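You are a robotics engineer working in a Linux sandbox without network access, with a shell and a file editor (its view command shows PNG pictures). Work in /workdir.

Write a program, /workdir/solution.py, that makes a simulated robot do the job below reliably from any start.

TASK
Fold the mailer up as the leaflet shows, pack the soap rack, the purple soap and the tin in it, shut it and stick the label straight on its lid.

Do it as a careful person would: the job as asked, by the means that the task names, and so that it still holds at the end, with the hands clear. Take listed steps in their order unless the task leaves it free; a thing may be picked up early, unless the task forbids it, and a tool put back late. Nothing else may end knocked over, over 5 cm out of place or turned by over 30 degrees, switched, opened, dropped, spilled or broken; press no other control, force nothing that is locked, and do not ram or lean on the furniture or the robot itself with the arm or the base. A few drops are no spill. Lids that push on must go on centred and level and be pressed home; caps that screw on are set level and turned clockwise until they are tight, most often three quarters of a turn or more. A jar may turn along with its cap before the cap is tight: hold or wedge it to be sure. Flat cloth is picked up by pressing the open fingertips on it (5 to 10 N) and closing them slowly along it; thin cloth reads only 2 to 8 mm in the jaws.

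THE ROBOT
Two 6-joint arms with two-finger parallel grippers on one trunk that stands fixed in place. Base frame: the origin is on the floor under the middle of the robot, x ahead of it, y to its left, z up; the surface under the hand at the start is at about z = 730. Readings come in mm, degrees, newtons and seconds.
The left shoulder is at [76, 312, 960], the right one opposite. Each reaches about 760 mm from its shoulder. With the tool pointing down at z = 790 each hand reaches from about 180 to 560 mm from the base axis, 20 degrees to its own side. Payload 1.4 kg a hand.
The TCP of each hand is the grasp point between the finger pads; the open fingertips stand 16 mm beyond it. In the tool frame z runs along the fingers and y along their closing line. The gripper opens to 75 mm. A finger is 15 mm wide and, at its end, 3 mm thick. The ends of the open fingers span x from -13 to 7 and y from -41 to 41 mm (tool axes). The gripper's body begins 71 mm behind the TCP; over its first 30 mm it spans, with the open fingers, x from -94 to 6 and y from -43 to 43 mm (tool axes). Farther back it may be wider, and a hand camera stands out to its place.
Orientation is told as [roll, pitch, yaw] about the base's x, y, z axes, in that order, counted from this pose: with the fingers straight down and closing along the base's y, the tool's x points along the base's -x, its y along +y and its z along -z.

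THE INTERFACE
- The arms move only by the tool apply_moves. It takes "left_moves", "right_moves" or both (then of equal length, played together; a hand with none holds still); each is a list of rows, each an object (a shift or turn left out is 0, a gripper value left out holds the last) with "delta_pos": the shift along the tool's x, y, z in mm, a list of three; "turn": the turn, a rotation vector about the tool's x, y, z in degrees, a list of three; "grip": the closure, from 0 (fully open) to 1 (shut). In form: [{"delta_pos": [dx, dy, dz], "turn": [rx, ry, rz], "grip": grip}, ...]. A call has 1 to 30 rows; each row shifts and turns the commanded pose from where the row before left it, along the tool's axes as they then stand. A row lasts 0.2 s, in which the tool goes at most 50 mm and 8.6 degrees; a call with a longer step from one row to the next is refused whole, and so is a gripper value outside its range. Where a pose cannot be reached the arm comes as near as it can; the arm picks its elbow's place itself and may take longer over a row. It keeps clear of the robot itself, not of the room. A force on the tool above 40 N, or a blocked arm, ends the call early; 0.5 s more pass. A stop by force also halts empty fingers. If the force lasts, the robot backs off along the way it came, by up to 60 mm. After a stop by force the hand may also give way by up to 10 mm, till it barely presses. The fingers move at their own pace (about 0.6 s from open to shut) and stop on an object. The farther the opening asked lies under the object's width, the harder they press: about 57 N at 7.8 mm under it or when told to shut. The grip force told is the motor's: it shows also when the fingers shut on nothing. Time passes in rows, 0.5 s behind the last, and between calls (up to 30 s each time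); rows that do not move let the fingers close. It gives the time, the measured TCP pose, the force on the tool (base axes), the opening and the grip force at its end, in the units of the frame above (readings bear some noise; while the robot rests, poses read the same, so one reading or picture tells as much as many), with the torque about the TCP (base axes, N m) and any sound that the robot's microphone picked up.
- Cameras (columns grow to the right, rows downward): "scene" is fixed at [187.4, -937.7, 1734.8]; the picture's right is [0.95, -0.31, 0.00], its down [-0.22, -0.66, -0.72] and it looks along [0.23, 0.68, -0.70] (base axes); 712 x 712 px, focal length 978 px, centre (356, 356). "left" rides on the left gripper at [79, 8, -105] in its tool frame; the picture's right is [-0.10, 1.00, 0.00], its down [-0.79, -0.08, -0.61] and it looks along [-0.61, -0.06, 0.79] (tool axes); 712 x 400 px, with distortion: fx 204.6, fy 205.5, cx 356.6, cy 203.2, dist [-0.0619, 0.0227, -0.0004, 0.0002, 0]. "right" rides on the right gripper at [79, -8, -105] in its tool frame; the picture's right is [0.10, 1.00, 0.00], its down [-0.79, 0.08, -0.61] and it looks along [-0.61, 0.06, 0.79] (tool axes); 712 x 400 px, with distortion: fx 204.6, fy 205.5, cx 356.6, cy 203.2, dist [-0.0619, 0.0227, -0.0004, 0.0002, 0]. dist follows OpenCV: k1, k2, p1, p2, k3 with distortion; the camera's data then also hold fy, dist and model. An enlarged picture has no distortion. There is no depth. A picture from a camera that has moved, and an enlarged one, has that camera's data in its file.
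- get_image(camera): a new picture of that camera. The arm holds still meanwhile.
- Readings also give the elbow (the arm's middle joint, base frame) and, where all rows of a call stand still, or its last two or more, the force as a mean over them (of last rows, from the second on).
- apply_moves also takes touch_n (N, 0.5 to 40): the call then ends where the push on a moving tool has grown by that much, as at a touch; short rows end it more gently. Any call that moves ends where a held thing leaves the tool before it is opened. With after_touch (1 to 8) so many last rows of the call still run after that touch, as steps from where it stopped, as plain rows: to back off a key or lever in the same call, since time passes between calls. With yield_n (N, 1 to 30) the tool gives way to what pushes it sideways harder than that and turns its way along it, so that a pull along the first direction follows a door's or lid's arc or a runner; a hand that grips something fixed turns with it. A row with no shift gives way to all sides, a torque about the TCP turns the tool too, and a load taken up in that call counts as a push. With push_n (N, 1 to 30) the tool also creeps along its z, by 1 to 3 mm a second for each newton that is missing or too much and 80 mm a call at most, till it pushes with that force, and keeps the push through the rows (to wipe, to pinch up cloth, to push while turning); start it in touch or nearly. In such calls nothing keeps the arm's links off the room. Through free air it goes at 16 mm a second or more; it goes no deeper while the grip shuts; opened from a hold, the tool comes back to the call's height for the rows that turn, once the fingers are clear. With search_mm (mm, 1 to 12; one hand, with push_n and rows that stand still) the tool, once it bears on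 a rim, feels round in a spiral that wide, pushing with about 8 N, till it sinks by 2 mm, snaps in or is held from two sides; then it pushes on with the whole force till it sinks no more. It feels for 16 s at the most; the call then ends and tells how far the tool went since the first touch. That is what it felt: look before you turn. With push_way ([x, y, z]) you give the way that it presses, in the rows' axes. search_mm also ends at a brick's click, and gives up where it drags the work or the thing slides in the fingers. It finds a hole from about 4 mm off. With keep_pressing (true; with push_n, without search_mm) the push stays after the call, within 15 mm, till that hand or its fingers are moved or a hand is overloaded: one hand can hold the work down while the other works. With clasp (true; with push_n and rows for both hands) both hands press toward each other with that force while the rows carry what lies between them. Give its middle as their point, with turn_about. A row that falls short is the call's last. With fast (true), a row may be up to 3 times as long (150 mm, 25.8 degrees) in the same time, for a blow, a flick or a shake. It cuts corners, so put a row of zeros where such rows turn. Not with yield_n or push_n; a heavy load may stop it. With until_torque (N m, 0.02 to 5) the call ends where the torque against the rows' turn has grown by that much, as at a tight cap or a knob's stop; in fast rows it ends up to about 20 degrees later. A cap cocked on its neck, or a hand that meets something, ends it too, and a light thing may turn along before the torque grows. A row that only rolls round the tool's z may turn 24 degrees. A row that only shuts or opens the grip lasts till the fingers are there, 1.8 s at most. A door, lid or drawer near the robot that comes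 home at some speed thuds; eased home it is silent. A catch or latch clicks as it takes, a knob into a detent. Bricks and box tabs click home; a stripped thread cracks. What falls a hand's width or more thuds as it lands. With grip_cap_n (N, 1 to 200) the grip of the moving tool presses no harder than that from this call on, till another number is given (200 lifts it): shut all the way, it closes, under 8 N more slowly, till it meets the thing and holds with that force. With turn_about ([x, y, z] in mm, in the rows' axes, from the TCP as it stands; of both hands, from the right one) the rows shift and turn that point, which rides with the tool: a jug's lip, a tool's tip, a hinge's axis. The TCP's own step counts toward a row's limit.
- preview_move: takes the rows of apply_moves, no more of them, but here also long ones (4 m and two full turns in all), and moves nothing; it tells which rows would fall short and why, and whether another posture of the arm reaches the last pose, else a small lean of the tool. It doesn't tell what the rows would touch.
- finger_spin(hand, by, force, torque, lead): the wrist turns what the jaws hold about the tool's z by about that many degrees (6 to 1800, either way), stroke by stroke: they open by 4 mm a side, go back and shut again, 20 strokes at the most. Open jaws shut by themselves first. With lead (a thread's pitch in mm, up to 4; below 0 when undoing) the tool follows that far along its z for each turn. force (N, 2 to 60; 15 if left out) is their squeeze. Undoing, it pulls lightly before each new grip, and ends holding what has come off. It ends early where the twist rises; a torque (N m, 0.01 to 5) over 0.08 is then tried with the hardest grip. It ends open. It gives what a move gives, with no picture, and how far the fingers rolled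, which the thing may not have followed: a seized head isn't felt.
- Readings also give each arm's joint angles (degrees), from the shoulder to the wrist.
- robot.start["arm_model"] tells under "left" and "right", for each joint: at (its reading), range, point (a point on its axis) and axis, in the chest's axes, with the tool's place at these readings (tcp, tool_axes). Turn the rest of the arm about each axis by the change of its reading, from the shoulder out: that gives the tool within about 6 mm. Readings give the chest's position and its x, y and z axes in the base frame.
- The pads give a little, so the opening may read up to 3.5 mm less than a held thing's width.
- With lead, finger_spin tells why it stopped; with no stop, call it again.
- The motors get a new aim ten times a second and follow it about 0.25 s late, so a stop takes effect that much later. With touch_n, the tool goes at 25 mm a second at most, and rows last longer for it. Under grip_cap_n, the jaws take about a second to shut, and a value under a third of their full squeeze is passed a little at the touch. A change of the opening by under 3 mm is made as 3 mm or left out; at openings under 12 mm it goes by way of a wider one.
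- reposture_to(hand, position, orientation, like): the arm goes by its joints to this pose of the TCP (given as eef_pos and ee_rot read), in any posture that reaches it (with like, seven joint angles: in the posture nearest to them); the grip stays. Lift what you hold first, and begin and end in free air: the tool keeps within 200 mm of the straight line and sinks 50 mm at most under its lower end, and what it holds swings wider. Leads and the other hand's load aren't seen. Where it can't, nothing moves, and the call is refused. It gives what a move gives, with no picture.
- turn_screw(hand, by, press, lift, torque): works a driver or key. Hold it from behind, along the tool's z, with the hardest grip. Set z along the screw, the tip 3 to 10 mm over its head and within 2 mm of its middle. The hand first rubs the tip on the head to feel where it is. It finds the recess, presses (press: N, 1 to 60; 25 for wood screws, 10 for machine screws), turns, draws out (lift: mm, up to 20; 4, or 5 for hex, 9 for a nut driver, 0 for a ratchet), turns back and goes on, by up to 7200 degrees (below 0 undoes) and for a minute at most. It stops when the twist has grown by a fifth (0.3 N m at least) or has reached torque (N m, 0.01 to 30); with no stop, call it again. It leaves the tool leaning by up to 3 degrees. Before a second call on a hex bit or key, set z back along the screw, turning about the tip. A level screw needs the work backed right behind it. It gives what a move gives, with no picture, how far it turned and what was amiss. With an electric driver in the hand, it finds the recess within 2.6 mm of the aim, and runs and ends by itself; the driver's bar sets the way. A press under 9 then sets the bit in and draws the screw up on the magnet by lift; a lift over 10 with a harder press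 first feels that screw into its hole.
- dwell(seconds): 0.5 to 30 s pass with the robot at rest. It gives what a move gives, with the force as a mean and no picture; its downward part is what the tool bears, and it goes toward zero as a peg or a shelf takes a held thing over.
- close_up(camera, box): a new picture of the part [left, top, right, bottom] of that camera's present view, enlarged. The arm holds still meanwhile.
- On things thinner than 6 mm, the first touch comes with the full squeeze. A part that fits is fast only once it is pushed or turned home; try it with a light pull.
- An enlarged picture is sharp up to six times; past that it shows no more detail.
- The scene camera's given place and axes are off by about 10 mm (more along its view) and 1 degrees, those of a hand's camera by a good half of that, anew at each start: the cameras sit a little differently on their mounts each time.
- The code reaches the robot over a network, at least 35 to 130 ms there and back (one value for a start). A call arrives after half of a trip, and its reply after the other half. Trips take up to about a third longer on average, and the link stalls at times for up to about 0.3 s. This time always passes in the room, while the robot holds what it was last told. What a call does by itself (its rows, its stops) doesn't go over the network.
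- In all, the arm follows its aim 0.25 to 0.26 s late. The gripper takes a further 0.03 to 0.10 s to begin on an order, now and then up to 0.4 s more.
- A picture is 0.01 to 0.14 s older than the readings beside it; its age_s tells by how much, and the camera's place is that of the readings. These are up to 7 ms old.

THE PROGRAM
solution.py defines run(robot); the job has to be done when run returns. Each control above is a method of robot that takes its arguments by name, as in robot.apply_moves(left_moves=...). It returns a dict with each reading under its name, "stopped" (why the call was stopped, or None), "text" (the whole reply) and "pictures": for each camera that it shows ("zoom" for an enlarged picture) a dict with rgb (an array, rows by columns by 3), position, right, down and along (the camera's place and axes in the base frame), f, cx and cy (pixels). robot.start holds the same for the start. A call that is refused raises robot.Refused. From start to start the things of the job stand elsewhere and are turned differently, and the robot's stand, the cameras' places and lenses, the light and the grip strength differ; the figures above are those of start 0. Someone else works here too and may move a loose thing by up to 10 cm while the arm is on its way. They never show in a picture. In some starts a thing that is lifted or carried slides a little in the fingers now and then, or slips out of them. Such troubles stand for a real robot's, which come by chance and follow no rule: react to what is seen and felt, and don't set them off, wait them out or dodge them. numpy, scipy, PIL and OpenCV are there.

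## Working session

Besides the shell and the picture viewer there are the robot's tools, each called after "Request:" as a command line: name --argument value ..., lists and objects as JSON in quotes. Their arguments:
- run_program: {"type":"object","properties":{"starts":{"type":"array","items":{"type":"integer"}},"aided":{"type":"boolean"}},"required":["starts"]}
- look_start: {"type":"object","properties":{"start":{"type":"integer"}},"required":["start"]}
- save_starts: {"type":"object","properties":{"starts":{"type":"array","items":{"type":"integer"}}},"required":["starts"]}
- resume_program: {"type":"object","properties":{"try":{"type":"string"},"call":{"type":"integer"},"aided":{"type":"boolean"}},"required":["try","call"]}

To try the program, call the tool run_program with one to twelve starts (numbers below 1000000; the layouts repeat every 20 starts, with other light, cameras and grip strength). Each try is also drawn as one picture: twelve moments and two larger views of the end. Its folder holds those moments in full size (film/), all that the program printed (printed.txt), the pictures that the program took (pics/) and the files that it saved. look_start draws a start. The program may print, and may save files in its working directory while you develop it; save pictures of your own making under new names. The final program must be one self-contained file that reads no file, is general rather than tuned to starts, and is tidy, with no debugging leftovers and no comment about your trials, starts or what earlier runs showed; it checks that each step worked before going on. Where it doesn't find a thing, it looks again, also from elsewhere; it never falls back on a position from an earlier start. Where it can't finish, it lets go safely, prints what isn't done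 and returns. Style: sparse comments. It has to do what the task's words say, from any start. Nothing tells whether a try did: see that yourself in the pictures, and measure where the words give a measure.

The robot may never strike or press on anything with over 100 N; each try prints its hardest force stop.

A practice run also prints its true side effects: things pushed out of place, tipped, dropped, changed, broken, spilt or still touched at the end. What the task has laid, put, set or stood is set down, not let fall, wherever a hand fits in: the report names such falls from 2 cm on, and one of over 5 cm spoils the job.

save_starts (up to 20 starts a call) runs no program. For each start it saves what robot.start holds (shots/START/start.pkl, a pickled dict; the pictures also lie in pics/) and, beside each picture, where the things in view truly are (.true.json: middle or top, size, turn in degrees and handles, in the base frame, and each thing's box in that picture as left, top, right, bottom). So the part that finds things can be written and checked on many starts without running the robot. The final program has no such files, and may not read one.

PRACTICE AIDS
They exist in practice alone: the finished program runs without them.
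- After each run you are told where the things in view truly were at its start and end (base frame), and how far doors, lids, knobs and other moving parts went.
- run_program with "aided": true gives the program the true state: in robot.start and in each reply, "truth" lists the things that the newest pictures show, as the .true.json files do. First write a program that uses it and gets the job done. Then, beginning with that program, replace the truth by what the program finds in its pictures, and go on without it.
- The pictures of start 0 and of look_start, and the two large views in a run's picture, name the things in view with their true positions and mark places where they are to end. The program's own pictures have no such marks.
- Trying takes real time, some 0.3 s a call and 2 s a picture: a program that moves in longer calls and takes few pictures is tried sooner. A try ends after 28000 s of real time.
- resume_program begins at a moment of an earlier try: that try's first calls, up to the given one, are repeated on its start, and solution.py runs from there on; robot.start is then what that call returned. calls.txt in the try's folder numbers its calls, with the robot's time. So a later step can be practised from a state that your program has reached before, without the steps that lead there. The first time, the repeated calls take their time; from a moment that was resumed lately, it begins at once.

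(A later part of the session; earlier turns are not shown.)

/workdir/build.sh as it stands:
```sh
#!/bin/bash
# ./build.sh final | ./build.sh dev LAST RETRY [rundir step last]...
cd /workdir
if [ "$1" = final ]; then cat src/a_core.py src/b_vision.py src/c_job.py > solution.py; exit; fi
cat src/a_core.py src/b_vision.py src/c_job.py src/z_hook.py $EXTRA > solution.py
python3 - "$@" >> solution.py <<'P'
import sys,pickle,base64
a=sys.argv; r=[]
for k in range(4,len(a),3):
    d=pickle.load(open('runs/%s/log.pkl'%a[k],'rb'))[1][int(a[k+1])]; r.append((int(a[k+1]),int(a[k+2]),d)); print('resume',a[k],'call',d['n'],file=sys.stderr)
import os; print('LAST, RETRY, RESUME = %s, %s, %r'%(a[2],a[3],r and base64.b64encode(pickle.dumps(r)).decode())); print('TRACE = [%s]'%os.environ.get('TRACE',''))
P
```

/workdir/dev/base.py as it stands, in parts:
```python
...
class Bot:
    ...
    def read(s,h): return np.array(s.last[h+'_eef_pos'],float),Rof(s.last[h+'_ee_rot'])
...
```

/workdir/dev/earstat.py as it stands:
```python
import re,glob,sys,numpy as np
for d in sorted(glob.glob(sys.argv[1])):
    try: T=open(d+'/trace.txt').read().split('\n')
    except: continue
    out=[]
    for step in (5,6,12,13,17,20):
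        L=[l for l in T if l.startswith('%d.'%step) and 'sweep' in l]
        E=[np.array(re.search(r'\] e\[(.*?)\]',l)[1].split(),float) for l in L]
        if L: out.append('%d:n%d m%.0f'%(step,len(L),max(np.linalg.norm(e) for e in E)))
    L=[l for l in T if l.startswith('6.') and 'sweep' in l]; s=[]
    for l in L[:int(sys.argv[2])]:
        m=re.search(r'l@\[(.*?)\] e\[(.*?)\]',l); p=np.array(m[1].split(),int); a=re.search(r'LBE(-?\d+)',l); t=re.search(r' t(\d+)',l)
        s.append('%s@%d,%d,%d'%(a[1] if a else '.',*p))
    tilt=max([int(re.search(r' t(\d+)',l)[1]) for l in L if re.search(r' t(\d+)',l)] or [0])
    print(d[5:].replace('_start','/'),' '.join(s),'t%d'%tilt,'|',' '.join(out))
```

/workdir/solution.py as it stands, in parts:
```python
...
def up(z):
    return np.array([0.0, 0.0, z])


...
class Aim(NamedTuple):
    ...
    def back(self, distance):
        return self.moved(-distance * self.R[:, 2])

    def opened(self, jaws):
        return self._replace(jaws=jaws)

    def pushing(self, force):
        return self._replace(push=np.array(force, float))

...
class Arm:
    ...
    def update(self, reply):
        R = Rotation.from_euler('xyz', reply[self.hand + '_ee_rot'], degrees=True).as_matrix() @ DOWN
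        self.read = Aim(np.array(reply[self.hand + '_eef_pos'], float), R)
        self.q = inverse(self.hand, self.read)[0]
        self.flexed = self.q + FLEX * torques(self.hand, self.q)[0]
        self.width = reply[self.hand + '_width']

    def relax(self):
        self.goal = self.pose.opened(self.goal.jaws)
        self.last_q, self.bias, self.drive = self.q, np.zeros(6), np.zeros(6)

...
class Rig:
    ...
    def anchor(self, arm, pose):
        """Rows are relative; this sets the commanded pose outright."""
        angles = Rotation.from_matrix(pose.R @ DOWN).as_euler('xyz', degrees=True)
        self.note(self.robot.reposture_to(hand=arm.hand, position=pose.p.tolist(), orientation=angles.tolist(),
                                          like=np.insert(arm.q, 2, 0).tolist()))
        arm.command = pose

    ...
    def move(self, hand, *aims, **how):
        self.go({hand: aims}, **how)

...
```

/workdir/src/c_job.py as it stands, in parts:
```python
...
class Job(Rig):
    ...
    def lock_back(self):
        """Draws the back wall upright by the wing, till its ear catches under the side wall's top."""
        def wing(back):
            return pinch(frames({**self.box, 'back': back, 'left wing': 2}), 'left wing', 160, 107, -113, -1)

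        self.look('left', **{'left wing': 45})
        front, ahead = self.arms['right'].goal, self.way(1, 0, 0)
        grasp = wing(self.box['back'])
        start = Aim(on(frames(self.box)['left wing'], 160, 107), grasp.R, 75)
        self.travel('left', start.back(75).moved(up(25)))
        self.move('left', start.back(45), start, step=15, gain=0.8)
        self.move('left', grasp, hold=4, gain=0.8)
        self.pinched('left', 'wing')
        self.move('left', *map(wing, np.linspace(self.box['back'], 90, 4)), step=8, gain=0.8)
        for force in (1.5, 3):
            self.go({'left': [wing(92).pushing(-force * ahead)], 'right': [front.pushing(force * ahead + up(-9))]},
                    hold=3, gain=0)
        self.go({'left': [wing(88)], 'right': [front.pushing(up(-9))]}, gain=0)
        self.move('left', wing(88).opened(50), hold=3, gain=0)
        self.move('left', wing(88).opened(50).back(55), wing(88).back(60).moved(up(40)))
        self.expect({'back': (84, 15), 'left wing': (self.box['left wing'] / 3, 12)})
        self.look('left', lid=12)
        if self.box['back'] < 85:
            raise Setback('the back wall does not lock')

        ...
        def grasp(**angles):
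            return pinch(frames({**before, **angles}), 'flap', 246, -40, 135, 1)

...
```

Request:
run_program --starts '[610012,102,31,39]' --aided true

```text
start 610012: the program ran to its end; ended at 335 s after 199 calls; force stops 0; side effects: sp box front is still touched; picture: runs/092_start610012/film.png
truly, at the start (base frame, mm): mailer middle [468.0, -43.0, 731.0], turned -87.0 degrees; soap rack middle [541.0, 250.0, 750.0], turned -94.0 degrees; mailer inside top [472.0, -43.0, 733.0], turned -87.0 degrees; purple soap middle [371.0, 252.0, 750.0], turned -87.0 degrees; tin middle [456.0, 251.0, 750.0], turned -101.0 degrees; label middle [453.0, -390.0, 806.0], turned -90.0 degrees; mailer right front ear middle [395.0, -147.0, 731.0], turned to -0.0 degrees (shut 90.0, open 0.0); mailer front wall middle [388.0, -47.0, 731.0], turned to -0.0 degrees (shut 90.0, open 0.0); mailer right outer wall middle [475.0, -161.0, 731.0], turned to -0.0 degrees (shut 90.0, open 0.0); mailer left front ear middle [384.0, 52.0, 731.0], turned to -0.0 degrees (shut 90.0, open 0.0); mailer right wall top middle [477.0, -198.0, 731.0], turned to -0.0 degrees (shut 90.0, open 0.0); mailer right inner wall middle [479.0, -235.0, 731.0], turned to -0.0 degrees (shut 90.0, open 0.0); mailer left outer wall middle [461.0, 75.0, 731.0], turned to -0.0 degrees (shut 90.0, open 0.0); mailer right back ear middle [552.0, -138.0, 731.0], turned to 0.0 degrees (shut 90.0, open 0.0); mailer back wall middle [548.0, -38.0, 731.0], turned to -0.0 degrees (shut 90.0, open 0.0); mailer left wall top middle [459.0, 113.0, 731.0], turned to 0.0 degrees (shut 90.0, open 0.0)
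truly, at the end (base frame, mm): mailer middle [382.0, -80.0, 733.0], turned -76.0 degrees; soap rack middle [541.0, 250.0, 750.0], turned -94.0 degrees; mailer inside top [386.0, -79.0, 735.0], turned -76.0 degrees; purple soap middle [371.0, 252.0, 750.0], turned -87.0 degrees; tin middle [456.0, 251.0, 750.0], turned -101.0 degrees; label middle [453.0, -390.0, 806.0], turned -90.0 degrees; mailer front wall middle [337.0, -92.0, 766.0], turned to 89.5 degrees (shut 90.0, open 0.0); mailer right front ear middle [361.0, -189.0, 764.0], turned to -1.1 degrees (shut 90.0, open 0.0); mailer right outer wall middle [411.0, -195.0, 733.0], turned to 0.6 degrees (shut 90.0, open 0.0); mailer back wall middle [426.0, -69.0, 769.0], turned to 89.2 degrees (shut 90.0, open 0.0); mailer right back ear middle [450.0, -166.0, 767.0], turned to -1.1 degrees (shut 90.0, open 0.0); mailer right wall top middle [420.0, -231.0, 734.0], turned to 1.2 degrees (shut 90.0, open 0.0); mailer right lid wing middle [467.0, -159.0, 842.0], turned to 0.0 degrees (shut 90.0, open 0.0); mailer lid middle [444.0, -65.0, 843.0], turned to -26.7 degrees (shut 90.0, open 0.0); mailer left front ear middle [336.0, -9.0, 765.0], turned to 89.4 degrees (shut 90.0, open 0.0); mailer left inner wall middle [362.0, -6.0, 768.0], turned to 91.2 degrees (shut 90.0, open 0.0)
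truly, parts that move: mailer right front ear turns from 90 (shut) to 0 (open) degrees: -0 at the start, -9.6 to 1.3 on the way, -1.1 at the end; mailer front wall turns from 90 (shut) to 0 (open) degrees: -0 at the start, -5.3 to 140.3 on the way, 89.5 at the end; mailer right outer wall turns from 90 (shut) to 0 (open) degrees: -0 at the start, -2.2 to 3 on the way, 0.6 at the end; mailer left front ear turns from 90 (shut) to 0 (open) degrees: -0 at the start, -1.2 to 146.8 on the way, 89.4 at the end; mailer right wall top turns from 90 (shut) to 0 (open) degrees: -0 at the start, -0 to 3.6 on the way, 1.2 at the end; mailer right inner wall turns from 90 (shut) to 0 (open) degrees: -0 at the start, -0 to 0.7 on the way, 0.7 at the end; mailer left outer wall turns from 90 (shut) to 0 (open) degrees: -0 at the start, -1.9 to 90.4 on the way, 89.6 at the end; mailer right back ear turns from 90 (shut) to 0 (open) degrees: 0 at the start, -3.1 to 0 on the way, -1.1 at the end
  [37] q0.99 d+5,-1,-0.3
0 [37] 74s finding the blank: 468,-43,3 t0
  [39] q0.98 d+6,-0,-0.2
  [49] q0.85 d+2,-3,-0.2
1 [49] 94s  the blank to the edge: 308,-73,-1 t0
2 [58] 112s picking the blank up: 293,-73,3 t14 LW25 L5
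3 [65] 129s aking it in both hands: 421,-68,33 t29
  [105] q0.78 d+5,-1,-0.8 BW71/69 L-25/-23
4 [105] 189s he front and back wall: 396,-71,1 t0 BW69 L-23
  swept left front ear 158 83.6
  [125] q0.82 d+6,-1,-1.2 BW70/69 LFE85/84
5 [125] 217s the left front ear: 396,-71,1 t0 LFE84 BW69 L-23
  swept left back ear 149 80.7
  [145] q0.80 d+5,-2,-1.1 BW62/60 LBE82/81
6 [145] 246s the left back ear: 395,-69,2 t0 LFE84 BW60 LBE81
  [169] heard: click
  [179] q0.72 d+5,-1,-1.0 BW63/61
7 [179] 301s the left wall: 398,-69,1 t0 BW61
  [186] q0.75 d+5,-1,-0.3
8 [186] 310s e lid to the left hand: 378,-80,14 t0 BW61
  [187] q0.75 d+5,-1,-0.3 LW-13/?
  [189] anchor left
  [199] q0.76 d+4,-1,-0.9 BW89/89 L-20/-27 LW-1/?
9 [199] 334s locking the back wall: 382,-80,14 t2 L-27
END last

start 102: the program ran to its end; ended at 343 s after 200 calls; force stops 0; side effects: sp box front is still touched; picture: runs/092_start102/film.png
truly, at the start (base frame, mm): mailer middle [404.0, -31.0, 731.0], turned -61.0 degrees; soap rack middle [529.0, 230.0, 750.0], turned -105.0 degrees; mailer inside top [408.0, -29.0, 733.0], turned -61.0 degrees; purple soap middle [363.0, 267.0, 750.0], turned -98.0 degrees; tin middle [446.0, 249.0, 750.0], turned -112.0 degrees; label middle [453.0, -390.0, 806.0], turned -90.0 degrees; mailer front wall middle [335.0, -70.0, 731.0], turned to -0.0 degrees (shut 90.0, open 0.0); mailer right front ear middle [385.0, -157.0, 731.0], turned to -0.0 degrees (shut 90.0, open 0.0); mailer left front ear middle [287.0, 18.0, 731.0], turned to -0.0 degrees (shut 90.0, open 0.0); mailer right outer wall middle [462.0, -134.0, 731.0], turned to -0.0 degrees (shut 90.0, open 0.0); mailer right wall top middle [480.0, -167.0, 731.0], turned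 to -0.0 degrees (shut 90.0, open 0.0); mailer left outer wall middle [347.0, 72.0, 731.0], turned to -0.0 degrees (shut 90.0, open 0.0); mailer left inner wall middle [310.0, 137.0, 731.0], turned to 0.0 degrees (shut 90.0, open 0.0); mailer back wall middle [474.0, 8.0, 731.0], turned to -0.0 degrees (shut 90.0, open 0.0); mailer right inner wall middle [498.0, -199.0, 731.0], turned to -0.0 degrees (shut 90.0, open 0.0); mailer left wall top middle [328.0, 105.0, 731.0], turned to 0.0 degrees (shut 90.0, open 0.0)
truly, at the end (base frame, mm): mailer middle [381.0, -78.0, 732.0], turned -75.0 degrees; soap rack middle [529.0, 230.0, 750.0], turned -105.0 degrees; mailer inside top [385.0, -77.0, 733.0], turned -75.0 degrees; purple soap middle [363.0, 267.0, 750.0], turned -98.0 degrees; tin middle [446.0, 249.0, 750.0], turned -112.0 degrees; label middle [453.0, -390.0, 806.0], turned -90.0 degrees; mailer right front ear middle [362.0, -186.0, 764.0], turned to -1.1 degrees (shut 90.0, open 0.0); mailer front wall middle [337.0, -89.0, 766.0], turned to 89.7 degrees (shut 90.0, open 0.0); mailer right outer wall middle [411.0, -192.0, 732.0], turned to 0.5 degrees (shut 90.0, open 0.0); mailer right back ear middle [451.0, -162.0, 765.0], turned to -1.1 degrees (shut 90.0, open 0.0); mailer back wall middle [425.0, -66.0, 767.0], turned to 89.2 degrees (shut 90.0, open 0.0); mailer right wall top middle [421.0, -228.0, 732.0], turned to 1.2 degrees (shut 90.0, open 0.0); mailer right lid wing middle [467.0, -155.0, 840.0], turned to 0.0 degrees (shut 90.0, open 0.0); mailer lid middle [443.0, -61.0, 841.0], turned to -23.2 degrees (shut 90.0, open 0.0); mailer left front ear middle [336.0, -7.0, 765.0], turned to 89.4 degrees (shut 90.0, open 0.0); mailer left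 inner wall middle [362.0, -4.0, 767.0], turned to 91.3 degrees (shut 90.0, open 0.0)
truly, parts that move: mailer front wall turns from 90 (shut) to 0 (open) degrees: -0 at the start, -6.6 to 139.7 on the way, 89.7 at the end; mailer right front ear turns from 90 (shut) to 0 (open) degrees: -0 at the start, -7.7 to 0.3 on the way, -1.1 at the end; mailer left front ear turns from 90 (shut) to 0 (open) degrees: -0 at the start, -1.1 to 143.5 on the way, 89.4 at the end; mailer right outer wall turns from 90 (shut) to 0 (open) degrees: -0 at the start, -2 to 3 on the way, 0.5 at the end; mailer right wall top turns from 90 (shut) to 0 (open) degrees: -0 at the start, -0 to 3.4 on the way, 1.2 at the end; mailer left outer wall turns from 90 (shut) to 0 (open) degrees: -0 at the start, -1.9 to 90.4 on the way, 89.6 at the end; mailer left inner wall turns from 90 (shut) to 0 (open) degrees: 0 at the start, 0 to 106.9 on the way, 91.3 at the end; mailer back wall turns from 90 (shut) to 0 (open) degrees: -0 at the start, -1.8 to 137 on the way, 89.2 at the end
  [37] q0.99 d-3,-5,-0.6
0 [37] 75s finding the blank: 404,-31,29 t0
  [38] q0.98 d-2,-5,-0.6
  [48] q0.93 d-6,-4,-0.8
1 [48] 93s  the blank to the edge: 309,-67,-1 t0
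2 [56] 111s picking the blank up: 304,-64,0 t14 LW25
3 [63] 128s aking it in both hands: 429,-61,31 t28
  [102] q0.64 d-4,-4,-1.7 BW71/69 L-23/-22
4 [102] 186s he front and back wall: 404,-64,1 t2 BW69 L-22
  swept left front ear 158 81.9
  [121] q0.82 d-4,-3,-1.4 BW70/69 LFE85/82
5 [121] 213s the left front ear: 403,-64,2 t0 LFE82 BW69 L-22
  swept left back ear 148 80.7
  [140] q0.79 d-3,-3,-1.0 BW65/63 LBE87/81
6 [140] 241s the left back ear: 402,-64,2 t0 LFE82 BW63 LBE81
  [162] STOP stopped in row 3 (left hand): the held thing left the tool; the comman
  [171] heard: click
  [180] q0.76 d-4,-4,-0.8 BW65/63
7 [180] 308s the left wall: 403,-65,2 t0 BW63
  [187] q0.76 d-4,-5,-0.7
8 [187] 317s e lid to the left hand: 380,-77,15 t0 BW63
  [189] q0.74 d-4,-5,-0.7 LW-10/?
  [200] q0.81 d-3,-4,-1.4 BW90/89 L-21/-23 LW0/?
9 [200] 343s locking the back wall: 381,-78,15 t0 L-23
END last

start 31: the program ran to its end; ended at 334 s after 201 calls; force stops 0; side effects: sp box front is still touched; picture: runs/092_start31/film.png
truly, at the start (base frame, mm): mailer middle [404.0, -81.0, 731.0], turned -92.0 degrees; soap rack middle [545.0, 254.0, 750.0], turned -89.0 degrees; mailer inside top [408.0, -82.0, 733.0], turned -92.0 degrees; purple soap middle [375.0, 242.0, 750.0], turned -82.0 degrees; tin middle [460.0, 248.0, 750.0], turned -96.0 degrees; label middle [453.0, -390.0, 806.0], turned -90.0 degrees; mailer front wall middle [324.0, -79.0, 731.0], turned to -0.0 degrees (shut 90.0, open 0.0); mailer right front ear middle [322.0, -178.0, 731.0], turned to -0.0 degrees (shut 90.0, open 0.0); mailer left front ear middle [329.0, 21.0, 731.0], turned to -0.0 degrees (shut 90.0, open 0.0); mailer left inner wall middle [411.0, 111.0, 731.0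], turned to -0.0 degrees (shut 90.0, open 0.0); mailer right outer wall middle [399.0, -199.0, 731.0], turned to -0.0 degrees (shut 90.0, open 0.0); mailer left wall top middle [409.0, 74.0, 731.0], turned to -0.0 degrees (shut 90.0, open 0.0); mailer left outer wall middle [408.0, 36.0, 731.0], turned to -0.0 degrees (shut 90.0, open 0.0); mailer right wall top middle [398.0, -237.0, 731.0], turned to -0.0 degrees (shut 90.0, open 0.0); order board middle [460.0, 248.0, 736.0], turned -86.0 degrees; mailer back wall middle [484.0, -84.0, 731.0], turned to -0.0 degrees (shut 90.0, open 0.0)
truly, at the end (base frame, mm): mailer middle [392.0, -73.0, 732.0], turned -74.0 degrees; soap rack middle [545.0, 254.0, 750.0], turned -89.0 degrees; mailer inside top [395.0, -72.0, 733.0], turned -74.0 degrees; purple soap middle [375.0, 242.0, 750.0], turned -82.0 degrees; tin middle [460.0, 248.0, 750.0], turned -96.0 degrees; label middle [453.0, -390.0, 806.0], turned -90.0 degrees; mailer right front ear middle [374.0, -182.0, 764.0], turned to -1.1 degrees (shut 90.0, open 0.0); mailer front wall middle [347.0, -86.0, 766.0], turned to 88.2 degrees (shut 90.0, open 0.0); mailer right outer wall middle [424.0, -187.0, 732.0], turned to 0.6 degrees (shut 90.0, open 0.0); mailer right back ear middle [463.0, -157.0, 765.0], turned to -1.1 degrees (shut 90.0, open 0.0); mailer back wall middle [436.0, -61.0, 767.0], turned to 89.3 degrees (shut 90.0, open 0.0); mailer right lid wing middle [478.0, -150.0, 841.0], turned to 0.0 degrees (shut 90.0, open 0.0); mailer right wall top middle [434.0, -223.0, 733.0], turned to 1.2 degrees (shut 90.0, open 0.0); mailer lid middle [452.0, -56.0, 842.0], turned to -21.6 degrees (shut 90.0, open 0.0); mailer left front ear middle [344.0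, -4.0, 765.0], turned to 89.4 degrees (shut 90.0, open 0.0); mailer left inner wall middle [370.0, 0.0, 767.0], turned to 91.4 degrees (shut 90.0, open 0.0)
truly, parts that move: mailer front wall turns from 90 (shut) to 0 (open) degrees: -0 at the start, -9.5 to 139.9 on the way, 88.2 at the end; mailer right front ear turns from 90 (shut) to 0 (open) degrees: -0 at the start, -8.1 to 0.1 on the way, -1.1 at the end; mailer left front ear turns from 90 (shut) to 0 (open) degrees: -0 at the start, -1.2 to 149.5 on the way, 89.4 at the end; mailer left inner wall turns from 90 (shut) to 0 (open) degrees: -0 at the start, -0 to 108.5 on the way, 91.4 at the end; mailer right outer wall turns from 90 (shut) to 0 (open) degrees: -0 at the start, -1.7 to 3 on the way, 0.6 at the end; mailer left wall top turns from 90 (shut) to 0 (open) degrees: -0 at the start, -0 to 100.1 on the way, 88 at the end; mailer left outer wall turns from 90 (shut) to 0 (open) degrees: -0 at the start, -1.7 to 90.4 on the way, 89.6 at the end; mailer right wall top turns from 90 (shut) to 0 (open) degrees: -0 at the start, -0 to 3.3 on the way, 1.2 at the end
  [37] q0.99 d-9,-8,-1.1
0 [37] 74s finding the blank: 404,-81,-2 t0
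  [38] q1.00 d-9,-8,-1.1
  [48] q0.88 d-11,-8,-1.4
1 [48] 91s  the blank to the edge: 310,-76,0 t0
2 [55] 107s picking the blank up: 304,-75,2 t13 LW25 L5
3 [62] 124s aking it in both hands: 441,-59,33 t28
  [101] q0.78 d-10,-8,-1.6 BW69/69 L-20/-20
4 [101] 181s he front and back wall: 411,-63,1 t1 BW69 L-20
  swept left front ear 160 85.3
  [121] q0.85 d-10,-8,-1.1 BW70/69 LFE87/85
5 [121] 208s the left front ear: 411,-63,1 t0 LFE85 BW69 L-20
  swept left back ear 155 84.3
  [140] q0.84 d-9,-7,-1.2 BW62/60 LBE90/84
6 [140] 235s the left back ear: 409,-62,2 t0 LFE85 BW60 LBE84
  [162] STOP stopped in row 3 (left hand): the held thing left the tool; the comman
  [170] heard: click
  [181] q0.75 d-10,-7,-1.9 BW62/60
7 [181] 301s the left wall: 412,-63,2 t0 LI84 LT95 BW60
  [188] q0.77 d-10,-6,-1.6
8 [188] 309s e lid to the left hand: 392,-73,16 t0 LI84 LT95 BW60
  [190] q0.74 d-10,-8,-1.6 LW-2/?
  [201] q0.79 d-10,-8,-1.5 BW89/89 L-19/-22 LW1/?
9 [201] 334s locking the back wall: 392,-73,16 t0 L-22
END last

start 39: the program ran to its end; ended at 328 s after 196 calls; force stops 0; side effects: sp box front is still touched; picture: runs/092_start39/film.png
truly, at the start (base frame, mm): mailer middle [466.0, -96.0, 731.0], turned -93.0 degrees; soap rack middle [545.0, 260.0, 750.0], turned -93.0 degrees; mailer inside top [470.0, -96.0, 733.0], turned -93.0 degrees; purple soap middle [375.0, 260.0, 750.0], turned -86.0 degrees; tin middle [460.0, 260.0, 750.0], turned -100.0 degrees; label middle [463.0, -400.0, 806.0], turned -77.0 degrees; mailer front wall middle [387.0, -92.0, 731.0], turned to -0.0 degrees (shut 90.0, open 0.0); mailer right front ear middle [384.0, -192.0, 731.0], turned to -0.0 degrees (shut 90.0, open 0.0); mailer left front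 ear middle [392.0, 7.0, 731.0], turned to -0.0 degrees (shut 90.0, open 0.0); mailer right outer wall middle [461.0, -214.0, 731.0], turned to -0.0 degrees (shut 90.0, open 0.0); mailer left outer wall middle [472.0, 22.0, 731.0], turned to -0.0 degrees (shut 90.0, open 0.0); mailer right wall top middle [459.0, -252.0, 731.0], turned to -0.0 degrees (shut 90.0, open 0.0); order board middle [460.0, 260.0, 736.0], turned -90.0 degrees; mailer left wall top middle [473.0, 60.0, 731.0], turned to -0.0 degrees (shut 90.0, open 0.0); mailer right inner wall middle [458.0, -288.0, 731.0], turned to -0.0 degrees (shut 90.0, open 0.0); mailer left inner wall middle [475.0, 97.0, 731.0], turned to -0.0 degrees (shut 90.0, open 0.0)
truly, at the end (base frame, mm): mailer middle [374.0, -78.0, 732.0], turned -76.0 degrees; soap rack middle [545.0, 260.0, 750.0], turned -93.0 degrees; mailer inside top [378.0, -77.0, 734.0], turned -76.0 degrees; purple soap middle [375.0, 260.0, 750.0], turned -86.0 degrees; tin middle [460.0, 260.0, 750.0], turned -100.0 degrees; label middle [463.0, -400.0, 806.0], turned -77.0 degrees; mailer right front ear middle [354.0, -186.0, 764.0], turned to -1.1 degrees (shut 90.0, open 0.0); mailer front wall middle [330.0, -90.0, 766.0], turned to 89.7 degrees (shut 90.0, open 0.0); mailer right outer wall middle [404.0, -192.0, 732.0], turned to 0.6 degrees (shut 90.0, open 0.0); mailer back wall middle [418.0, -67.0, 767.0], turned to 90.1 degrees (shut 90.0, open 0.0); mailer right back ear middle [443.0, -163.0, 765.0], turned to -1.3 degrees (shut 90.0, open 0.0); mailer right lid wing middle [456.0, -157.0, 841.0], turned to 0.0 degrees (shut 90.0, open 0.0); mailer lid middle [433.0, -63.0, 843.0], turned to -21.4 degrees (shut 90.0, open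 0.0); mailer right wall top middle [413.0, -229.0, 733.0], turned to 1.2 degrees (shut 90.0, open 0.0); mailer left front ear middle [329.0, -7.0, 765.0], turned to 89.4 degrees (shut 90.0, open 0.0); mailer left inner wall middle [355.0, -4.0, 768.0], turned to 91.4 degrees (shut 90.0, open 0.0)
truly, parts that move: mailer front wall turns from 90 (shut) to 0 (open) degrees: -0 at the start, -7.2 to 140.5 on the way, 89.7 at the end; mailer right front ear turns from 90 (shut) to 0 (open) degrees: -0 at the start, -10.2 to 0.2 on the way, -1.1 at the end; mailer left front ear turns from 90 (shut) to 0 (open) degrees: -0 at the start, -1.2 to 147.1 on the way, 89.4 at the end; mailer right outer wall turns from 90 (shut) to 0 (open) degrees: -0 at the start, -1.6 to 3.1 on the way, 0.6 at the end; mailer left outer wall turns from 90 (shut) to 0 (open) degrees: -0 at the start, -1.5 to 90.4 on the way, 89.6 at the end; mailer right wall top turns from 90 (shut) to 0 (open) degrees: -0 at the start, -0 to 3.5 on the way, 1.2 at the end; mailer left wall top turns from 90 (shut) to 0 (open) degrees: -0 at the start, -0 to 99.8 on the way, 88 at the end; mailer right inner wall turns from 90 (shut) to 0 (open) degrees: -0 at the start, -0 to 0.8 on the way, 0.8 at the end
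  [37] anchor left
  [38] q0.99 d+9,-4,-0.0
0 [38] 76s finding the blank: 466,-96,-3 t0
  [39] q0.99 d+9,-4,-0.0
  [49] q0.90 d+5,-5,-1.1
1 [49] 93s  the blank to the edge: 309,-80,-1 t0
2 [57] 111s picking the blank up: 301,-79,0 t14 LW25
3 [64] 128s aking it in both hands: 424,-60,31 t30
  [103] q0.80 d+8,-3,-0.4 BW70/68 L-21/-19
4 [103] 185s he front and back wall: 393,-69,0 t0 BW68 L-19
  swept left front ear 158 84.6
  [124] q0.83 d+8,-3,-0.5 BW70/68 LFE87/85
5 [124] 213s the left front ear: 395,-69,-1 t0 LFE85 BW68 L-19
  swept left back ear 149 80.5
  [141] q0.82 d+8,-3,-0.7 BW61/60 LBE82/80
6 [141] 238s the left back ear: 394,-68,0 t0 LFE85 LBE80 BW60
  [162] STOP stopped in row 3 (left hand): the held thing left the tool; the comman
  [165] heard: click
  [176] q0.75 d+8,-3,-0.8 BW61/60
7 [176] 295s the left wall: 397,-65,0 t0 LT95 LI85 BW60
  [183] q0.74 d+8,-5,-1.0
8 [183] 303s e lid to the left hand: 374,-77,15 t0 LT95 LI85 BW60
  [185] q0.72 d+7,-5,-1.1 LW-3/?
  [196] q0.76 d+9,-5,-0.4 BW90/90 L-18/-21 LW2/?
9 [196] 328s locking the back wall: 374,-78,14 t1 L-21
END last
```

```bash
cd /workdir; python3 dev/earstat.py 'runs/092_start*' 8; for d in runs/092_start610012 runs/092_start102; do grep '^9\.' $d/trace.txt | cut -c1-130 | head -5; done; grep '^6\.' runs/092_start610012/trace.txt | cut -c1-110 | sed -n 4,20p
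```

```text
092/102 6@54,108,14 15@36,109,20 18@36,107,20 26@33,106,20 42@26,102,20 63@18,96,22 81@16,88,22 96@18,80,22 t3 | 5:n14 m8 6:n12 m8
092/31 6@56,110,15 14@37,111,22 15@38,110,22 24@34,108,21 35@29,106,21 55@20,102,21 74@14,94,23 88@18,86,25 t3 | 5:n14 m7 6:n13 m10
092/39 7@53,110,14 15@36,111,21 16@37,110,20 26@33,108,19 40@26,105,19 54@21,100,21 72@17,92,24 85@19,85,25 t5 | 5:n15 m9 6:n12 m9
092/610012 7@55,108,15 14@35,110,22 20@34,109,22 31@29,106,22 43@24,103,23 55@19,99,24 72@16,92,24 85@17,85,25 t4 | 5:n14 m8 6:n13 m7
9.188 lock_ba:1129 378,-80,14 t0 BW61 LI88 l@[142 161 128] e[8 1 2] w74.9 f[-3 -2 3]
9.190 lock_ba:1130 378,-80,14 t0 BW61 L-23 l@[113 91 83] e[1 -1 2] w74.9 f[1 2 2]
9.191 lock_ba:1131 378,-80,14 t2 BW59 L-23 l@[105 94 84] e[-2 1 -4] w2.0 f[7 0 -4]
9.192 lock_ba:1133 378,-80,15 t3 BW78 LI88 l@[66 94 106] e[5 2 0] w2.0 f[6 0 -2]
9.193 lock_ba:1135 378,-79,15 t3 BW78 l@[63 95 107] e[5 3 0] w2.0 f[8 3 -3] r@[-49 -43 45] e[-1 1 1] w2.3 f[-8 -2 8]
9.188 look:802 380,-77,15 t0 BW63 l@[-30 89 226] e[0 -1 1] w0.0 f[5 -6 3]
9.190 lock_ba:1129 380,-78,15 t0 BW63 l@[129 163 130] e[1 2 -2] w75.0 f[-1 0 3]
9.191 lock_ba:1130 380,-78,15 t0 BW63 L-22 l@[106 91 87] e[-2 -1 1] w75.0 f[1 1 2]
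9.192 lock_ba:1131 380,-78,15 t1 BW62 L-20 l@[103 92 88] e[0 0 -2] w2.1 f[7 -1 -4]
9.193 lock_ba:1133 378,-77,16 t3 L-12 l@[65 94 109] e[5 2 2] w2.1 f[4 0 -4]
6.129 ear:1045 396,-70,1 t0 BW69 LFE84 l@[82 103 13] e[0 0 0] w0.0 f[7 -2 -3]
6.130 sweep:1012 396,-70,1 t0 BW74 LBE7 LFE84 l@[55 108 15] e[-3 2 0] w0.0 f[8 0 -4]
6.131 sweep:1012 395,-69,2 t3 LBE14 LFE84 l@[35 110 22] e[6 3 3] w0.0 f[6 -1 -3]
6.132 sweep:1012 394,-69,2 t4 LBE20 LFE84 l@[34 109 22] e[6 2 4] w0.0 f[7 0 -4]
6.133 sweep:1012 394,-69,2 t4 LBE31 LFE84 l@[29 106 22] e[3 0 3] w0.0 f[7 0 -3]
6.134 sweep:1012 394,-69,2 t4 LBE43 LFE84 l@[24 103 23] e[1 1 3] w0.0 f[7 0 -3]
6.135 sweep:1012 394,-69,2 t3 LBE55 LFE84 l@[19 99 24] e[-1 2 2] w0.0 f[6 1 -3]
6.136 sweep:1012 394,-69,2 t0 BW88 FW88 LBE72 LFE84 l@[16 92 24] e[-3 1 1] w0.0 f[6 0 -4]
6.137 sweep:1012 394,-69,2 t0 BW81 FW88 LBE85 LFE84 l@[17 85 25] e[-3 3 0] w0.0 f[6 1 -3]
6.138 sweep:1012 394,-69,2 t0 BW75 FW88 LBE99 LFE84 l@[19 77 25] e[-3 2 0] w0.0 f[5 0 -4]
6.139 sweep:1012 394,-69,2 t0 BW68 FW88 LBE117 LFE84 l@[26 68 28] e[1 1 3] w0.0 f[-5 4 2]
6.140 sweep:1012 395,-69,2 t0 BW62 FW88 LBE135 LFE84 L-23 l@[33 59 28] e[0 1 3] w0.0 f[-4 3 3]
6.141 sweep:1012 395,-69,2 t0 BW60 FW88 LBE140 LFE84 L-23 l@[36 59 26] e[0 2 2] w0.0 f[-6 5 2]
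6.143 sweep:1024 395,-69,2 t0 BW60 FW88 LBE81 LFE84 l@[21 150 71] e[2 0 0] w0.0 f[5 -1 -3]
6.144 look:802 395,-69,2 t0 BW60 FW88 LBE81 LFE84 l@[-29 88 229] e[0 -2 4] w0.0 f[-1 1 -3]
```

```bash
cd /workdir && python3 - <<'E'
p='src/c_job.py'; s=open(p).read()
a="self.move('left', start.back(45), start, step=15, gain=0.8)"
assert s.count(a)==1
s=s.replace(a,"self.move('left', start.back(45), start, grasp.opened(75), step=15, gain=0.8)")
open(p,'w').write(s)
E
cat > dev/x3.py <<'E'

_restore = restore
def restore(J, d):
    _restore(J, d)
    for h, a in J.arms.items():
        jaws = a.goal.jaws; a.update(J.robot.start); a.relax(); a.goal = a.goal.opened(jaws); J.anchor(a, a.read)
    J.tie = J.arms['right'].pose
    J.move('right', J.tie.pushing(up(-9)), gain=0)
E
sed -n 253,258p runs/086_start610012/calls.txt; cat runs/089*/calls.txt | head -3; EXTRA=dev/x3.py ./build.sh dev 99 1 092_start610012 9 21 && python3 -c "exec(open('solution.py').read())"
```

```text
253 435.9 s apply_moves
254 437.1 s apply_moves
255 438.4 s apply_moves
256 439.9 s apply_moves
257 441.5 s apply_moves
258 442.9 s apply_moves
1 2.5 s apply_moves
2 6.1 s apply_moves
3 6.3 s get_imageresume 092_start610012 call 186
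```

```bash
cd /workdir && EXTRA=dev/x3.py ./build.sh dev 99 1 092_start610012 9 99 && tail -c 100 solution.py
```

```text
UMoNqs+V1uxr7+RD3o2qz6XPy1DHOviNjq/LUMc6+I2Kj8AAAAAAAAAAJR0lGJqXwEAAE51dYwBbpRLunWHlGEu'
TRACE = []resume 092_start610012 call 186
```

Request:
resume_program --try "086_start610012" --call 255 --aided true

```text
start 610012: the program crashed; ended at 442 s after 3 calls; force stops 0; side effects: sp box front is still touched; picture: runs/093_start610012/film.png
truly, at the start (base frame, mm): mailer middle [468.0, -43.0, 731.0], turned -87.0 degrees; soap rack middle [541.0, 250.0, 750.0], turned -94.0 degrees; mailer inside top [472.0, -43.0, 733.0], turned -87.0 degrees; purple soap middle [371.0, 252.0, 750.0], turned -87.0 degrees; tin middle [456.0, 251.0, 750.0], turned -101.0 degrees; label middle [453.0, -390.0, 806.0], turned -90.0 degrees; mailer right front ear middle [395.0, -147.0, 731.0], turned to -0.0 degrees (shut 90.0, open 0.0); mailer front wall middle [388.0, -47.0, 731.0], turned to -0.0 degrees (shut 90.0, open 0.0); mailer right outer wall middle [475.0, -161.0, 731.0], turned to -0.0 degrees (shut 90.0, open 0.0); mailer left front ear middle [384.0, 52.0, 731.0], turned to -0.0 degrees (shut 90.0, open 0.0); mailer right wall top middle [477.0, -198.0, 731.0], turned to -0.0 degrees (shut 90.0, open 0.0); mailer right inner wall middle [479.0, -235.0, 731.0], turned to -0.0 degrees (shut 90.0, open 0.0); mailer left outer wall middle [461.0, 75.0, 731.0], turned to -0.0 degrees (shut 90.0, open 0.0); mailer right back ear middle [552.0, -138.0, 731.0], turned to 0.0 degrees (shut 90.0, open 0.0); mailer back wall middle [548.0, -38.0, 731.0], turned to -0.0 degrees (shut 90.0, open 0.0); mailer left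 wall top middle [459.0, 113.0, 731.0], turned to 0.0 degrees (shut 90.0, open 0.0)
truly, at the end (base frame, mm): mailer middle [377.0, -79.0, 732.0], turned -77.0 degrees; soap rack middle [541.0, 250.0, 750.0], turned -94.0 degrees; mailer inside top [381.0, -79.0, 733.0], turned -77.0 degrees; purple soap middle [371.0, 252.0, 750.0], turned -87.0 degrees; tin middle [456.0, 251.0, 750.0], turned -101.0 degrees; label middle [453.0, -390.0, 806.0], turned -90.0 degrees; mailer front wall middle [332.0, -90.0, 766.0], turned to 88.9 degrees (shut 90.0, open 0.0); mailer right front ear middle [355.0, -187.0, 764.0], turned to -1.0 degrees (shut 90.0, open 0.0); mailer right outer wall middle [404.0, -194.0, 732.0], turned to 0.6 degrees (shut 90.0, open 0.0); mailer back wall middle [439.0, -65.0, 761.0], turned to 59.6 degrees (shut 90.0, open 0.0); mailer right back ear middle [461.0, -162.0, 760.0], turned to -1.1 degrees (shut 90.0, open 0.0); mailer right wall top middle [413.0, -231.0, 732.0], turned to 1.2 degrees (shut 90.0, open 0.0); mailer left front ear middle [333.0, -7.0, 765.0], turned to 89.4 degrees (shut 90.0, open 0.0); mailer left inner wall middle [360.0, -5.0, 766.0], turned to 84.6 degrees (shut 90.0, open 0.0); mailer left wall top middle [359.0, -1.0, 800.0], turned to 94.8 degrees (shut 90.0, open 0.0); mailer left outer wall middle [358.0, 2.0, 766.0], turned to 89.6 degrees (shut 90.0, open 0.0)
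truly, parts that move: mailer right front ear turns from 90 (shut) to 0 (open) degrees: -0 at the start, -1 to -0 on the way, -1 at the end; mailer front wall turns from 90 (shut) to 0 (open) degrees: -0 at the start, -0 to 88.9 on the way, 88.9 at the end; mailer right outer wall turns from 90 (shut) to 0 (open) degrees: -0 at the start, -0 to 0.6 on the way, 0.6 at the end; mailer left front ear turns from 90 (shut) to 0 (open) degrees: -0 at the start, -0 to 89.4 on the way, 89.4 at the end; mailer right wall top turns from 90 (shut) to 0 (open) degrees: -0 at the start, -0 to 1.2 on the way, 1.2 at the end; mailer right inner wall turns from 90 (shut) to 0 (open) degrees: -0 at the start, -0 to -0 on the way, -0 at the end; mailer left outer wall turns from 90 (shut) to 0 (open) degrees: -0 at the start, -0 to 89.6 on the way, 89.6 at the end; mailer right back ear turns from 90 (shut) to 0 (open) degrees: 0 at the start, -1.2 to 0 on the way, -1.1 at the end
  [187] anchor left
  [188] anchor right
Traceback (most recent call last):
  File "solution.py", line 1590, in run
    first, LAST, d = min(pickle.loads(base64.b64decode(RESUME)), key=lambda r: sum(np.linalg.norm(r[2]['arms'][h]['read'][1][0] - robot.start[h + '_eef_pos']) for h in SIDE)); restore(J, d)
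                                                                                                                                                                                ~~~~~~~^^^^^^
  File "solution.py", line 1617, in restore
    J.move('right', J.tie.pushing(up(-9)), gain=0)
    ~~~~~~^^^^^^^^^^^^^^^^^^^^^^^^^^^^^^^^^^^^^^^^
  File "solution.py", line 262, in move
    self.go({hand: aims}, **how)
    ~~~~~~~^^^^^^^^^^^^^^^^^^^^^
  File "solution.py", line 276, in go
    why = self.play(part, options)
  File "solution.py", line 251, in play
    reply = self.note(self.robot.apply_moves(**rows, **options))
                      ~~~~~~~~~~~~~~~~~~~~~~^^^^^^^^^^^^^^^^^^^
  File "solution.py", line 1541, in f
    *['%s%.0f' % (ab(k), v) for k, v in sorted(t.items()) if k in MAILER and abs(v) > 4 and abs(v - 90) > 2 or k == "lid"], *[armtxt(h) for h in SIDE if h + '_moves' in a_keys],
                                                                                                                              ~~~~~~^^^
  File "solution.py", line 1538, in armtxt
    A = upd(s.J.arms[h], rep); P = A.pose; B = placing(s.J.box)
            ^^^^^^^^
AttributeError: 'function' object has no attribute 'arms'
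```

```bash
cd /workdir && sed -i 's/^    _restore(J, d)$/    _restore(J, d); J.robot.J = J/' dev/x3.py && EXTRA=dev/x3.py ./build.sh dev 99 1 092_start610012 9 99 && grep -n "_restore(J, d)" solution.py
```

```text
1613:    _restore(J, d); J.robot.J = Jresume 092_start610012 call 186
```

Request:
resume_program --try "086_start610012" --call 255 --aided true

```text
start 610012: the program ran to its end; ended at 1077 s after 390 calls; force stops 0; side effects: none; picture: runs/094_start610012/film.png
truly, at the start (base frame, mm): mailer middle [468.0, -43.0, 731.0], turned -87.0 degrees; soap rack middle [541.0, 250.0, 750.0], turned -94.0 degrees; mailer inside top [472.0, -43.0, 733.0], turned -87.0 degrees; purple soap middle [371.0, 252.0, 750.0], turned -87.0 degrees; tin middle [456.0, 251.0, 750.0], turned -101.0 degrees; label middle [453.0, -390.0, 806.0], turned -90.0 degrees; mailer right front ear middle [395.0, -147.0, 731.0], turned to -0.0 degrees (shut 90.0, open 0.0); mailer front wall middle [388.0, -47.0, 731.0], turned to -0.0 degrees (shut 90.0, open 0.0); mailer right outer wall middle [475.0, -161.0, 731.0], turned to -0.0 degrees (shut 90.0, open 0.0); mailer left front ear middle [384.0, 52.0, 731.0], turned to -0.0 degrees (shut 90.0, open 0.0); mailer right wall top middle [477.0, -198.0, 731.0], turned to -0.0 degrees (shut 90.0, open 0.0); mailer right inner wall middle [479.0, -235.0, 731.0], turned to -0.0 degrees (shut 90.0, open 0.0); mailer left outer wall middle [461.0, 75.0, 731.0], turned to -0.0 degrees (shut 90.0, open 0.0); mailer right back ear middle [552.0, -138.0, 731.0], turned to 0.0 degrees (shut 90.0, open 0.0); mailer back wall middle [548.0, -38.0, 731.0], turned to -0.0 degrees (shut 90.0, open 0.0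); mailer left wall top middle [459.0, 113.0, 731.0], turned to 0.0 degrees (shut 90.0, open 0.0)
truly, at the end (base frame, mm): mailer middle [381.0, 46.0, 731.0], turned -101.0 degrees; mailer inside top [385.0, 45.0, 733.0], turned -101.0 degrees; purple soap middle [386.0, 49.0, 757.0], turned -13.0 degrees; tin middle [383.0, 48.0, 774.0], turned -116.0 degrees; label middle [377.0, 24.0, 800.0], turned -102.0 degrees; mailer left wall top middle [397.0, 125.0, 800.0], turned to 91.5 degrees (shut 90.0, open 0.0); label feeder middle [490.0, -390.0, 767.0], turned -90.0 degrees; order board middle [457.0, 251.0, 736.0], turned -91.0 degrees; mailer left front ear middle [372.0, 130.0, 765.0], turned to 89.4 degrees (shut 90.0, open 0.0); mailer left outer wall middle [398.0, 128.0, 766.0], turned to 89.6 degrees (shut 90.0, open 0.0); mailer left lid wing middle [398.0, 117.0, 774.0], turned to 89.1 degrees (shut 90.0, open 0.0); mailer left inner wall middle [397.0, 121.0, 767.0], turned to 87.9 degrees (shut 90.0, open 0.0); mailer lid middle [382.0, 46.0, 798.0], turned to 91.5 degrees (shut 90.0, open 0.0); mailer front wall middle [336.0, 55.0, 766.0], turned to 89.3 degrees (shut 90.0, open 0.0); mailer tuck flap middle [339.0, 55.0, 766.0], turned to 88.1 degrees (shut 90.0, open 0.0); mailer right wall top middle [366.0, -32.0, 800.0], turned to 93.5 degrees (shut 90.0, open 0.0)
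truly, parts that move: mailer right front ear turns from 90 (shut) to 0 (open) degrees: -0 at the start, -1 to 165 on the way, 89.4 at the end; mailer front wall turns from 90 (shut) to 0 (open) degrees: -0 at the start, -0 to 91 on the way, 89.3 at the end; mailer right outer wall turns from 90 (shut) to 0 (open) degrees: -0 at the start, -0 to 90.4 on the way, 89.6 at the end; mailer left front ear turns from 90 (shut) to 0 (open) degrees: -0 at the start, -0 to 89.4 on the way, 89.4 at the end; mailer right wall top turns from 90 (shut) to 0 (open) degrees: -0 at the start, -0 to 98.2 on the way, 93.5 at the end; mailer right inner wall turns from 90 (shut) to 0 (open) degrees: -0 at the start, -0 to 111.4 on the way, 85.9 at the end; mailer left outer wall turns from 90 (shut) to 0 (open) degrees: -0 at the start, -0 to 89.6 on the way, 89.6 at the end; mailer right back ear turns from 90 (shut) to 0 (open) degrees: 0 at the start, -1.1 to 147.3 on the way, 89.4 at the end
0 RFE97/94
12 [238] 526s the right front ear: 391,27,1 t1 RFE94 LW-8 L-27
  swept right back ear 148 84.9
  [257] q0.74 d+4,-3,-0.4 BW90/89 RBE87/?
13 [257] 554s the right back ear: 391,27,1 t1 RFE94 LW-8 L-27
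  [278] STOP stopped in row 3 (right hand): the held thing left the tool; the comma
  [293] heard: click
  [296] q0.66 d+4,-3,-0.2 BW89/89
14 [296] 619s the right wall: 392,25,1 t1 L-27 RI86
  [302] q0.76 d+5,-2,-0.1
15 [302] 627s turning the mailer: 382,44,-21 t1 L-27 RI86
  [317] q0.75 d+5,-2,-0.5 L-37/? TF73/?
16 [317] 655s the tuck flap: 384,45,-20 t1 RT94 RI86
  swept right wing 158 92.1
  [335] q0.77 d+4,-3,-0.5 L-38/? RW92/?
17 [335] 684s the right wing: 384,45,-20 t1 RT94 RI86
18 [344] 704s changing hands again: 384,46,-19 t1 RT94 RI86
  [349] q0.77 d+7,-1,-0.6
19 [349] 713s urning the mailer back: 375,12,11 t0 RT94 RI86
  swept left wing 157 89.3
  [367] q0.77 d+6,-1,-1.3 L-43/? LW90/?
20 [367] 743s the left wing: 375,12,11 t0 RT94 RI86
  [374] q0.77 d+5,+0,-0.7
21 [374] 753s tting the mailer ready: 388,39,-14 t1 RT94 RI86
22 [378] 762s letting the mailer go: 391,43,-14 t0 L-38 TF71
  [379] q0.83 d+5,+0,-0.8 L-41/-38 TF74/71 RW95/92
  found [543.8 247.9 751.9 -94.9] ([541.0, 250.0, 750.0], -4.0)
  aside [3.9 0.1 0. ]
  [406] q0.82 d+5,+1,-0.6 L-41/-38 TF74/71 RW95/92
23 [406] 803s packing the soap rack: 392,42,-14 t0 L-38 TF71
  found [377.5 252.4 742.8 -87.3] ([371.0, 252.0, 750.0], 3.0)
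  aside [-0.6 -0.   0. ]
  [434] q0.81 d+6,+1,-0.6 L-41/-38 TF74/71
24 [434] 843s acking the purple soap: 392,42,-14 t0 L-38 TF71
  found [461.2 249.7 743.    0. ] ([456.0, 251.0, 750.0], -11.0)
  aside [ 0.  -2.9  0. ]
  [461] q0.83 d+6,+0,-0.6 L-41/-38 TF74/71 RW95/92
25 [461] 877s packing the tin: 392,42,-14 t0 L-38 TF71
  [463] q0.84 d+6,+1,-0.6 L-41/-38 TF74/71 RW95/92
  [488] q0.78 d+5,+1,-1.3 L74/92 TF116/88
26 [488] 930s tucking the flap in: 382,46,-11 t0
  [502] q0.83 d+6,+4,-0.9
27 [502] 957s pressing the lid home: 382,46,-11 t0
  found [ 451.4 -396.7  805.4   -0.7] ([453.0, -390.0, 806.0], 0.0)
28 [513] 977s taking the label: 382,46,-11 t0
  in hand [  9. -17. 117.] y-4 t41 true [  9. -17. 114.] y-4 t42
29 [519] 988s g the label to the lid: 382,46,-11 t0 RT94 RI86
30 [540] 1022s laying the label on: 382,46,-11 t0
  [542] q0.84 d+4,+2,-1.2 L93/92 TF85/88
31 [572] 1071s pressing the label on: 381,46,-11 t0 RT94 RI86
  [574] q0.82 d+7,+3,-0.9 L86/92
32 [575] 1074s checking the lid: 381,46,-11 t0 RT94
33 [576] 1077s clearing the hands: 381,46,-11 t0
```

```bash
cd /workdir && ./build.sh final && rm -rf src_095 && cp -r src src_095 && cp solution.py final_095_solution.py && md5sum solution.py && awk 'length>120' solution.py | wc -l && python3 -c "exec(open('solution.py').read())" && grep -c "print(" solution.py && grep -n "truth\|open(\|pickle" solution.py; grep '^9\.' runs/094_start610012/trace.txt | cut -c1-120 | head -9
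```

```text
818374a27f6ed81a79012ef9c027f8c3  solution.py
0
1
9.190 look:802 377,-79,13 t0 BW60 LI85 LT95 l@[-31 84 226] e[-1 -6 1] w0.0 f[-5 6 -3]
9.192 lock_ba:1129 377,-79,13 t0 BW60 LI85 LT95 LW-30 l@[146 157 108] e[1 1 -3] w74.9 f[-9 -3 2]
9.194 lock_ba:1130 377,-80,13 t0 BW60 LT95 LW-30 L-27 l@[111 91 88] e[1 -1 3] w74.9 f[8 0 -4]
9.195 lock_ba:1131 377,-80,13 t0 BW64 LT95 L-31 l@[110 93 84] e[0 1 0] w2.0 f[8 1 0]
9.196 lock_ba:1133 376,-79,14 t1 BW77 LT94 L-16 l@[73 94 108] e[8 2 3] w2.0 f[8 1 -2]
9.197 lock_ba:1135 378,-80,13 t1 LT88 l@[59 92 109] e[-1 0 3] w2.0 f[6 1 -1] r@[-48 -44 46] e[1 -3 -1] w2.3 f[-3 -1 4]
9.198 lock_ba:1135 378,-80,13 t1 LT88 l@[58 92 108] e[-3 -1 2] w2.0 f[1 3 4] r@[-48 -44 47] e[2 -3 -1] w2.3 f[-8 0 4]
9.199 lock_ba:1137 378,-80,13 t0 LT88 l@[66 92 105] e[-1 -1 0] w2.0 f[-6 1 3] r@[-51 -43 46] e[-1 -1 -2] w2.3 f[-1 1 12]
9.200 lock_ba:1138 378,-80,13 t0 LT88 LW-8 l@[64 93 101] e[-4 0 -3] w49.8 f[-5 1 2]
```

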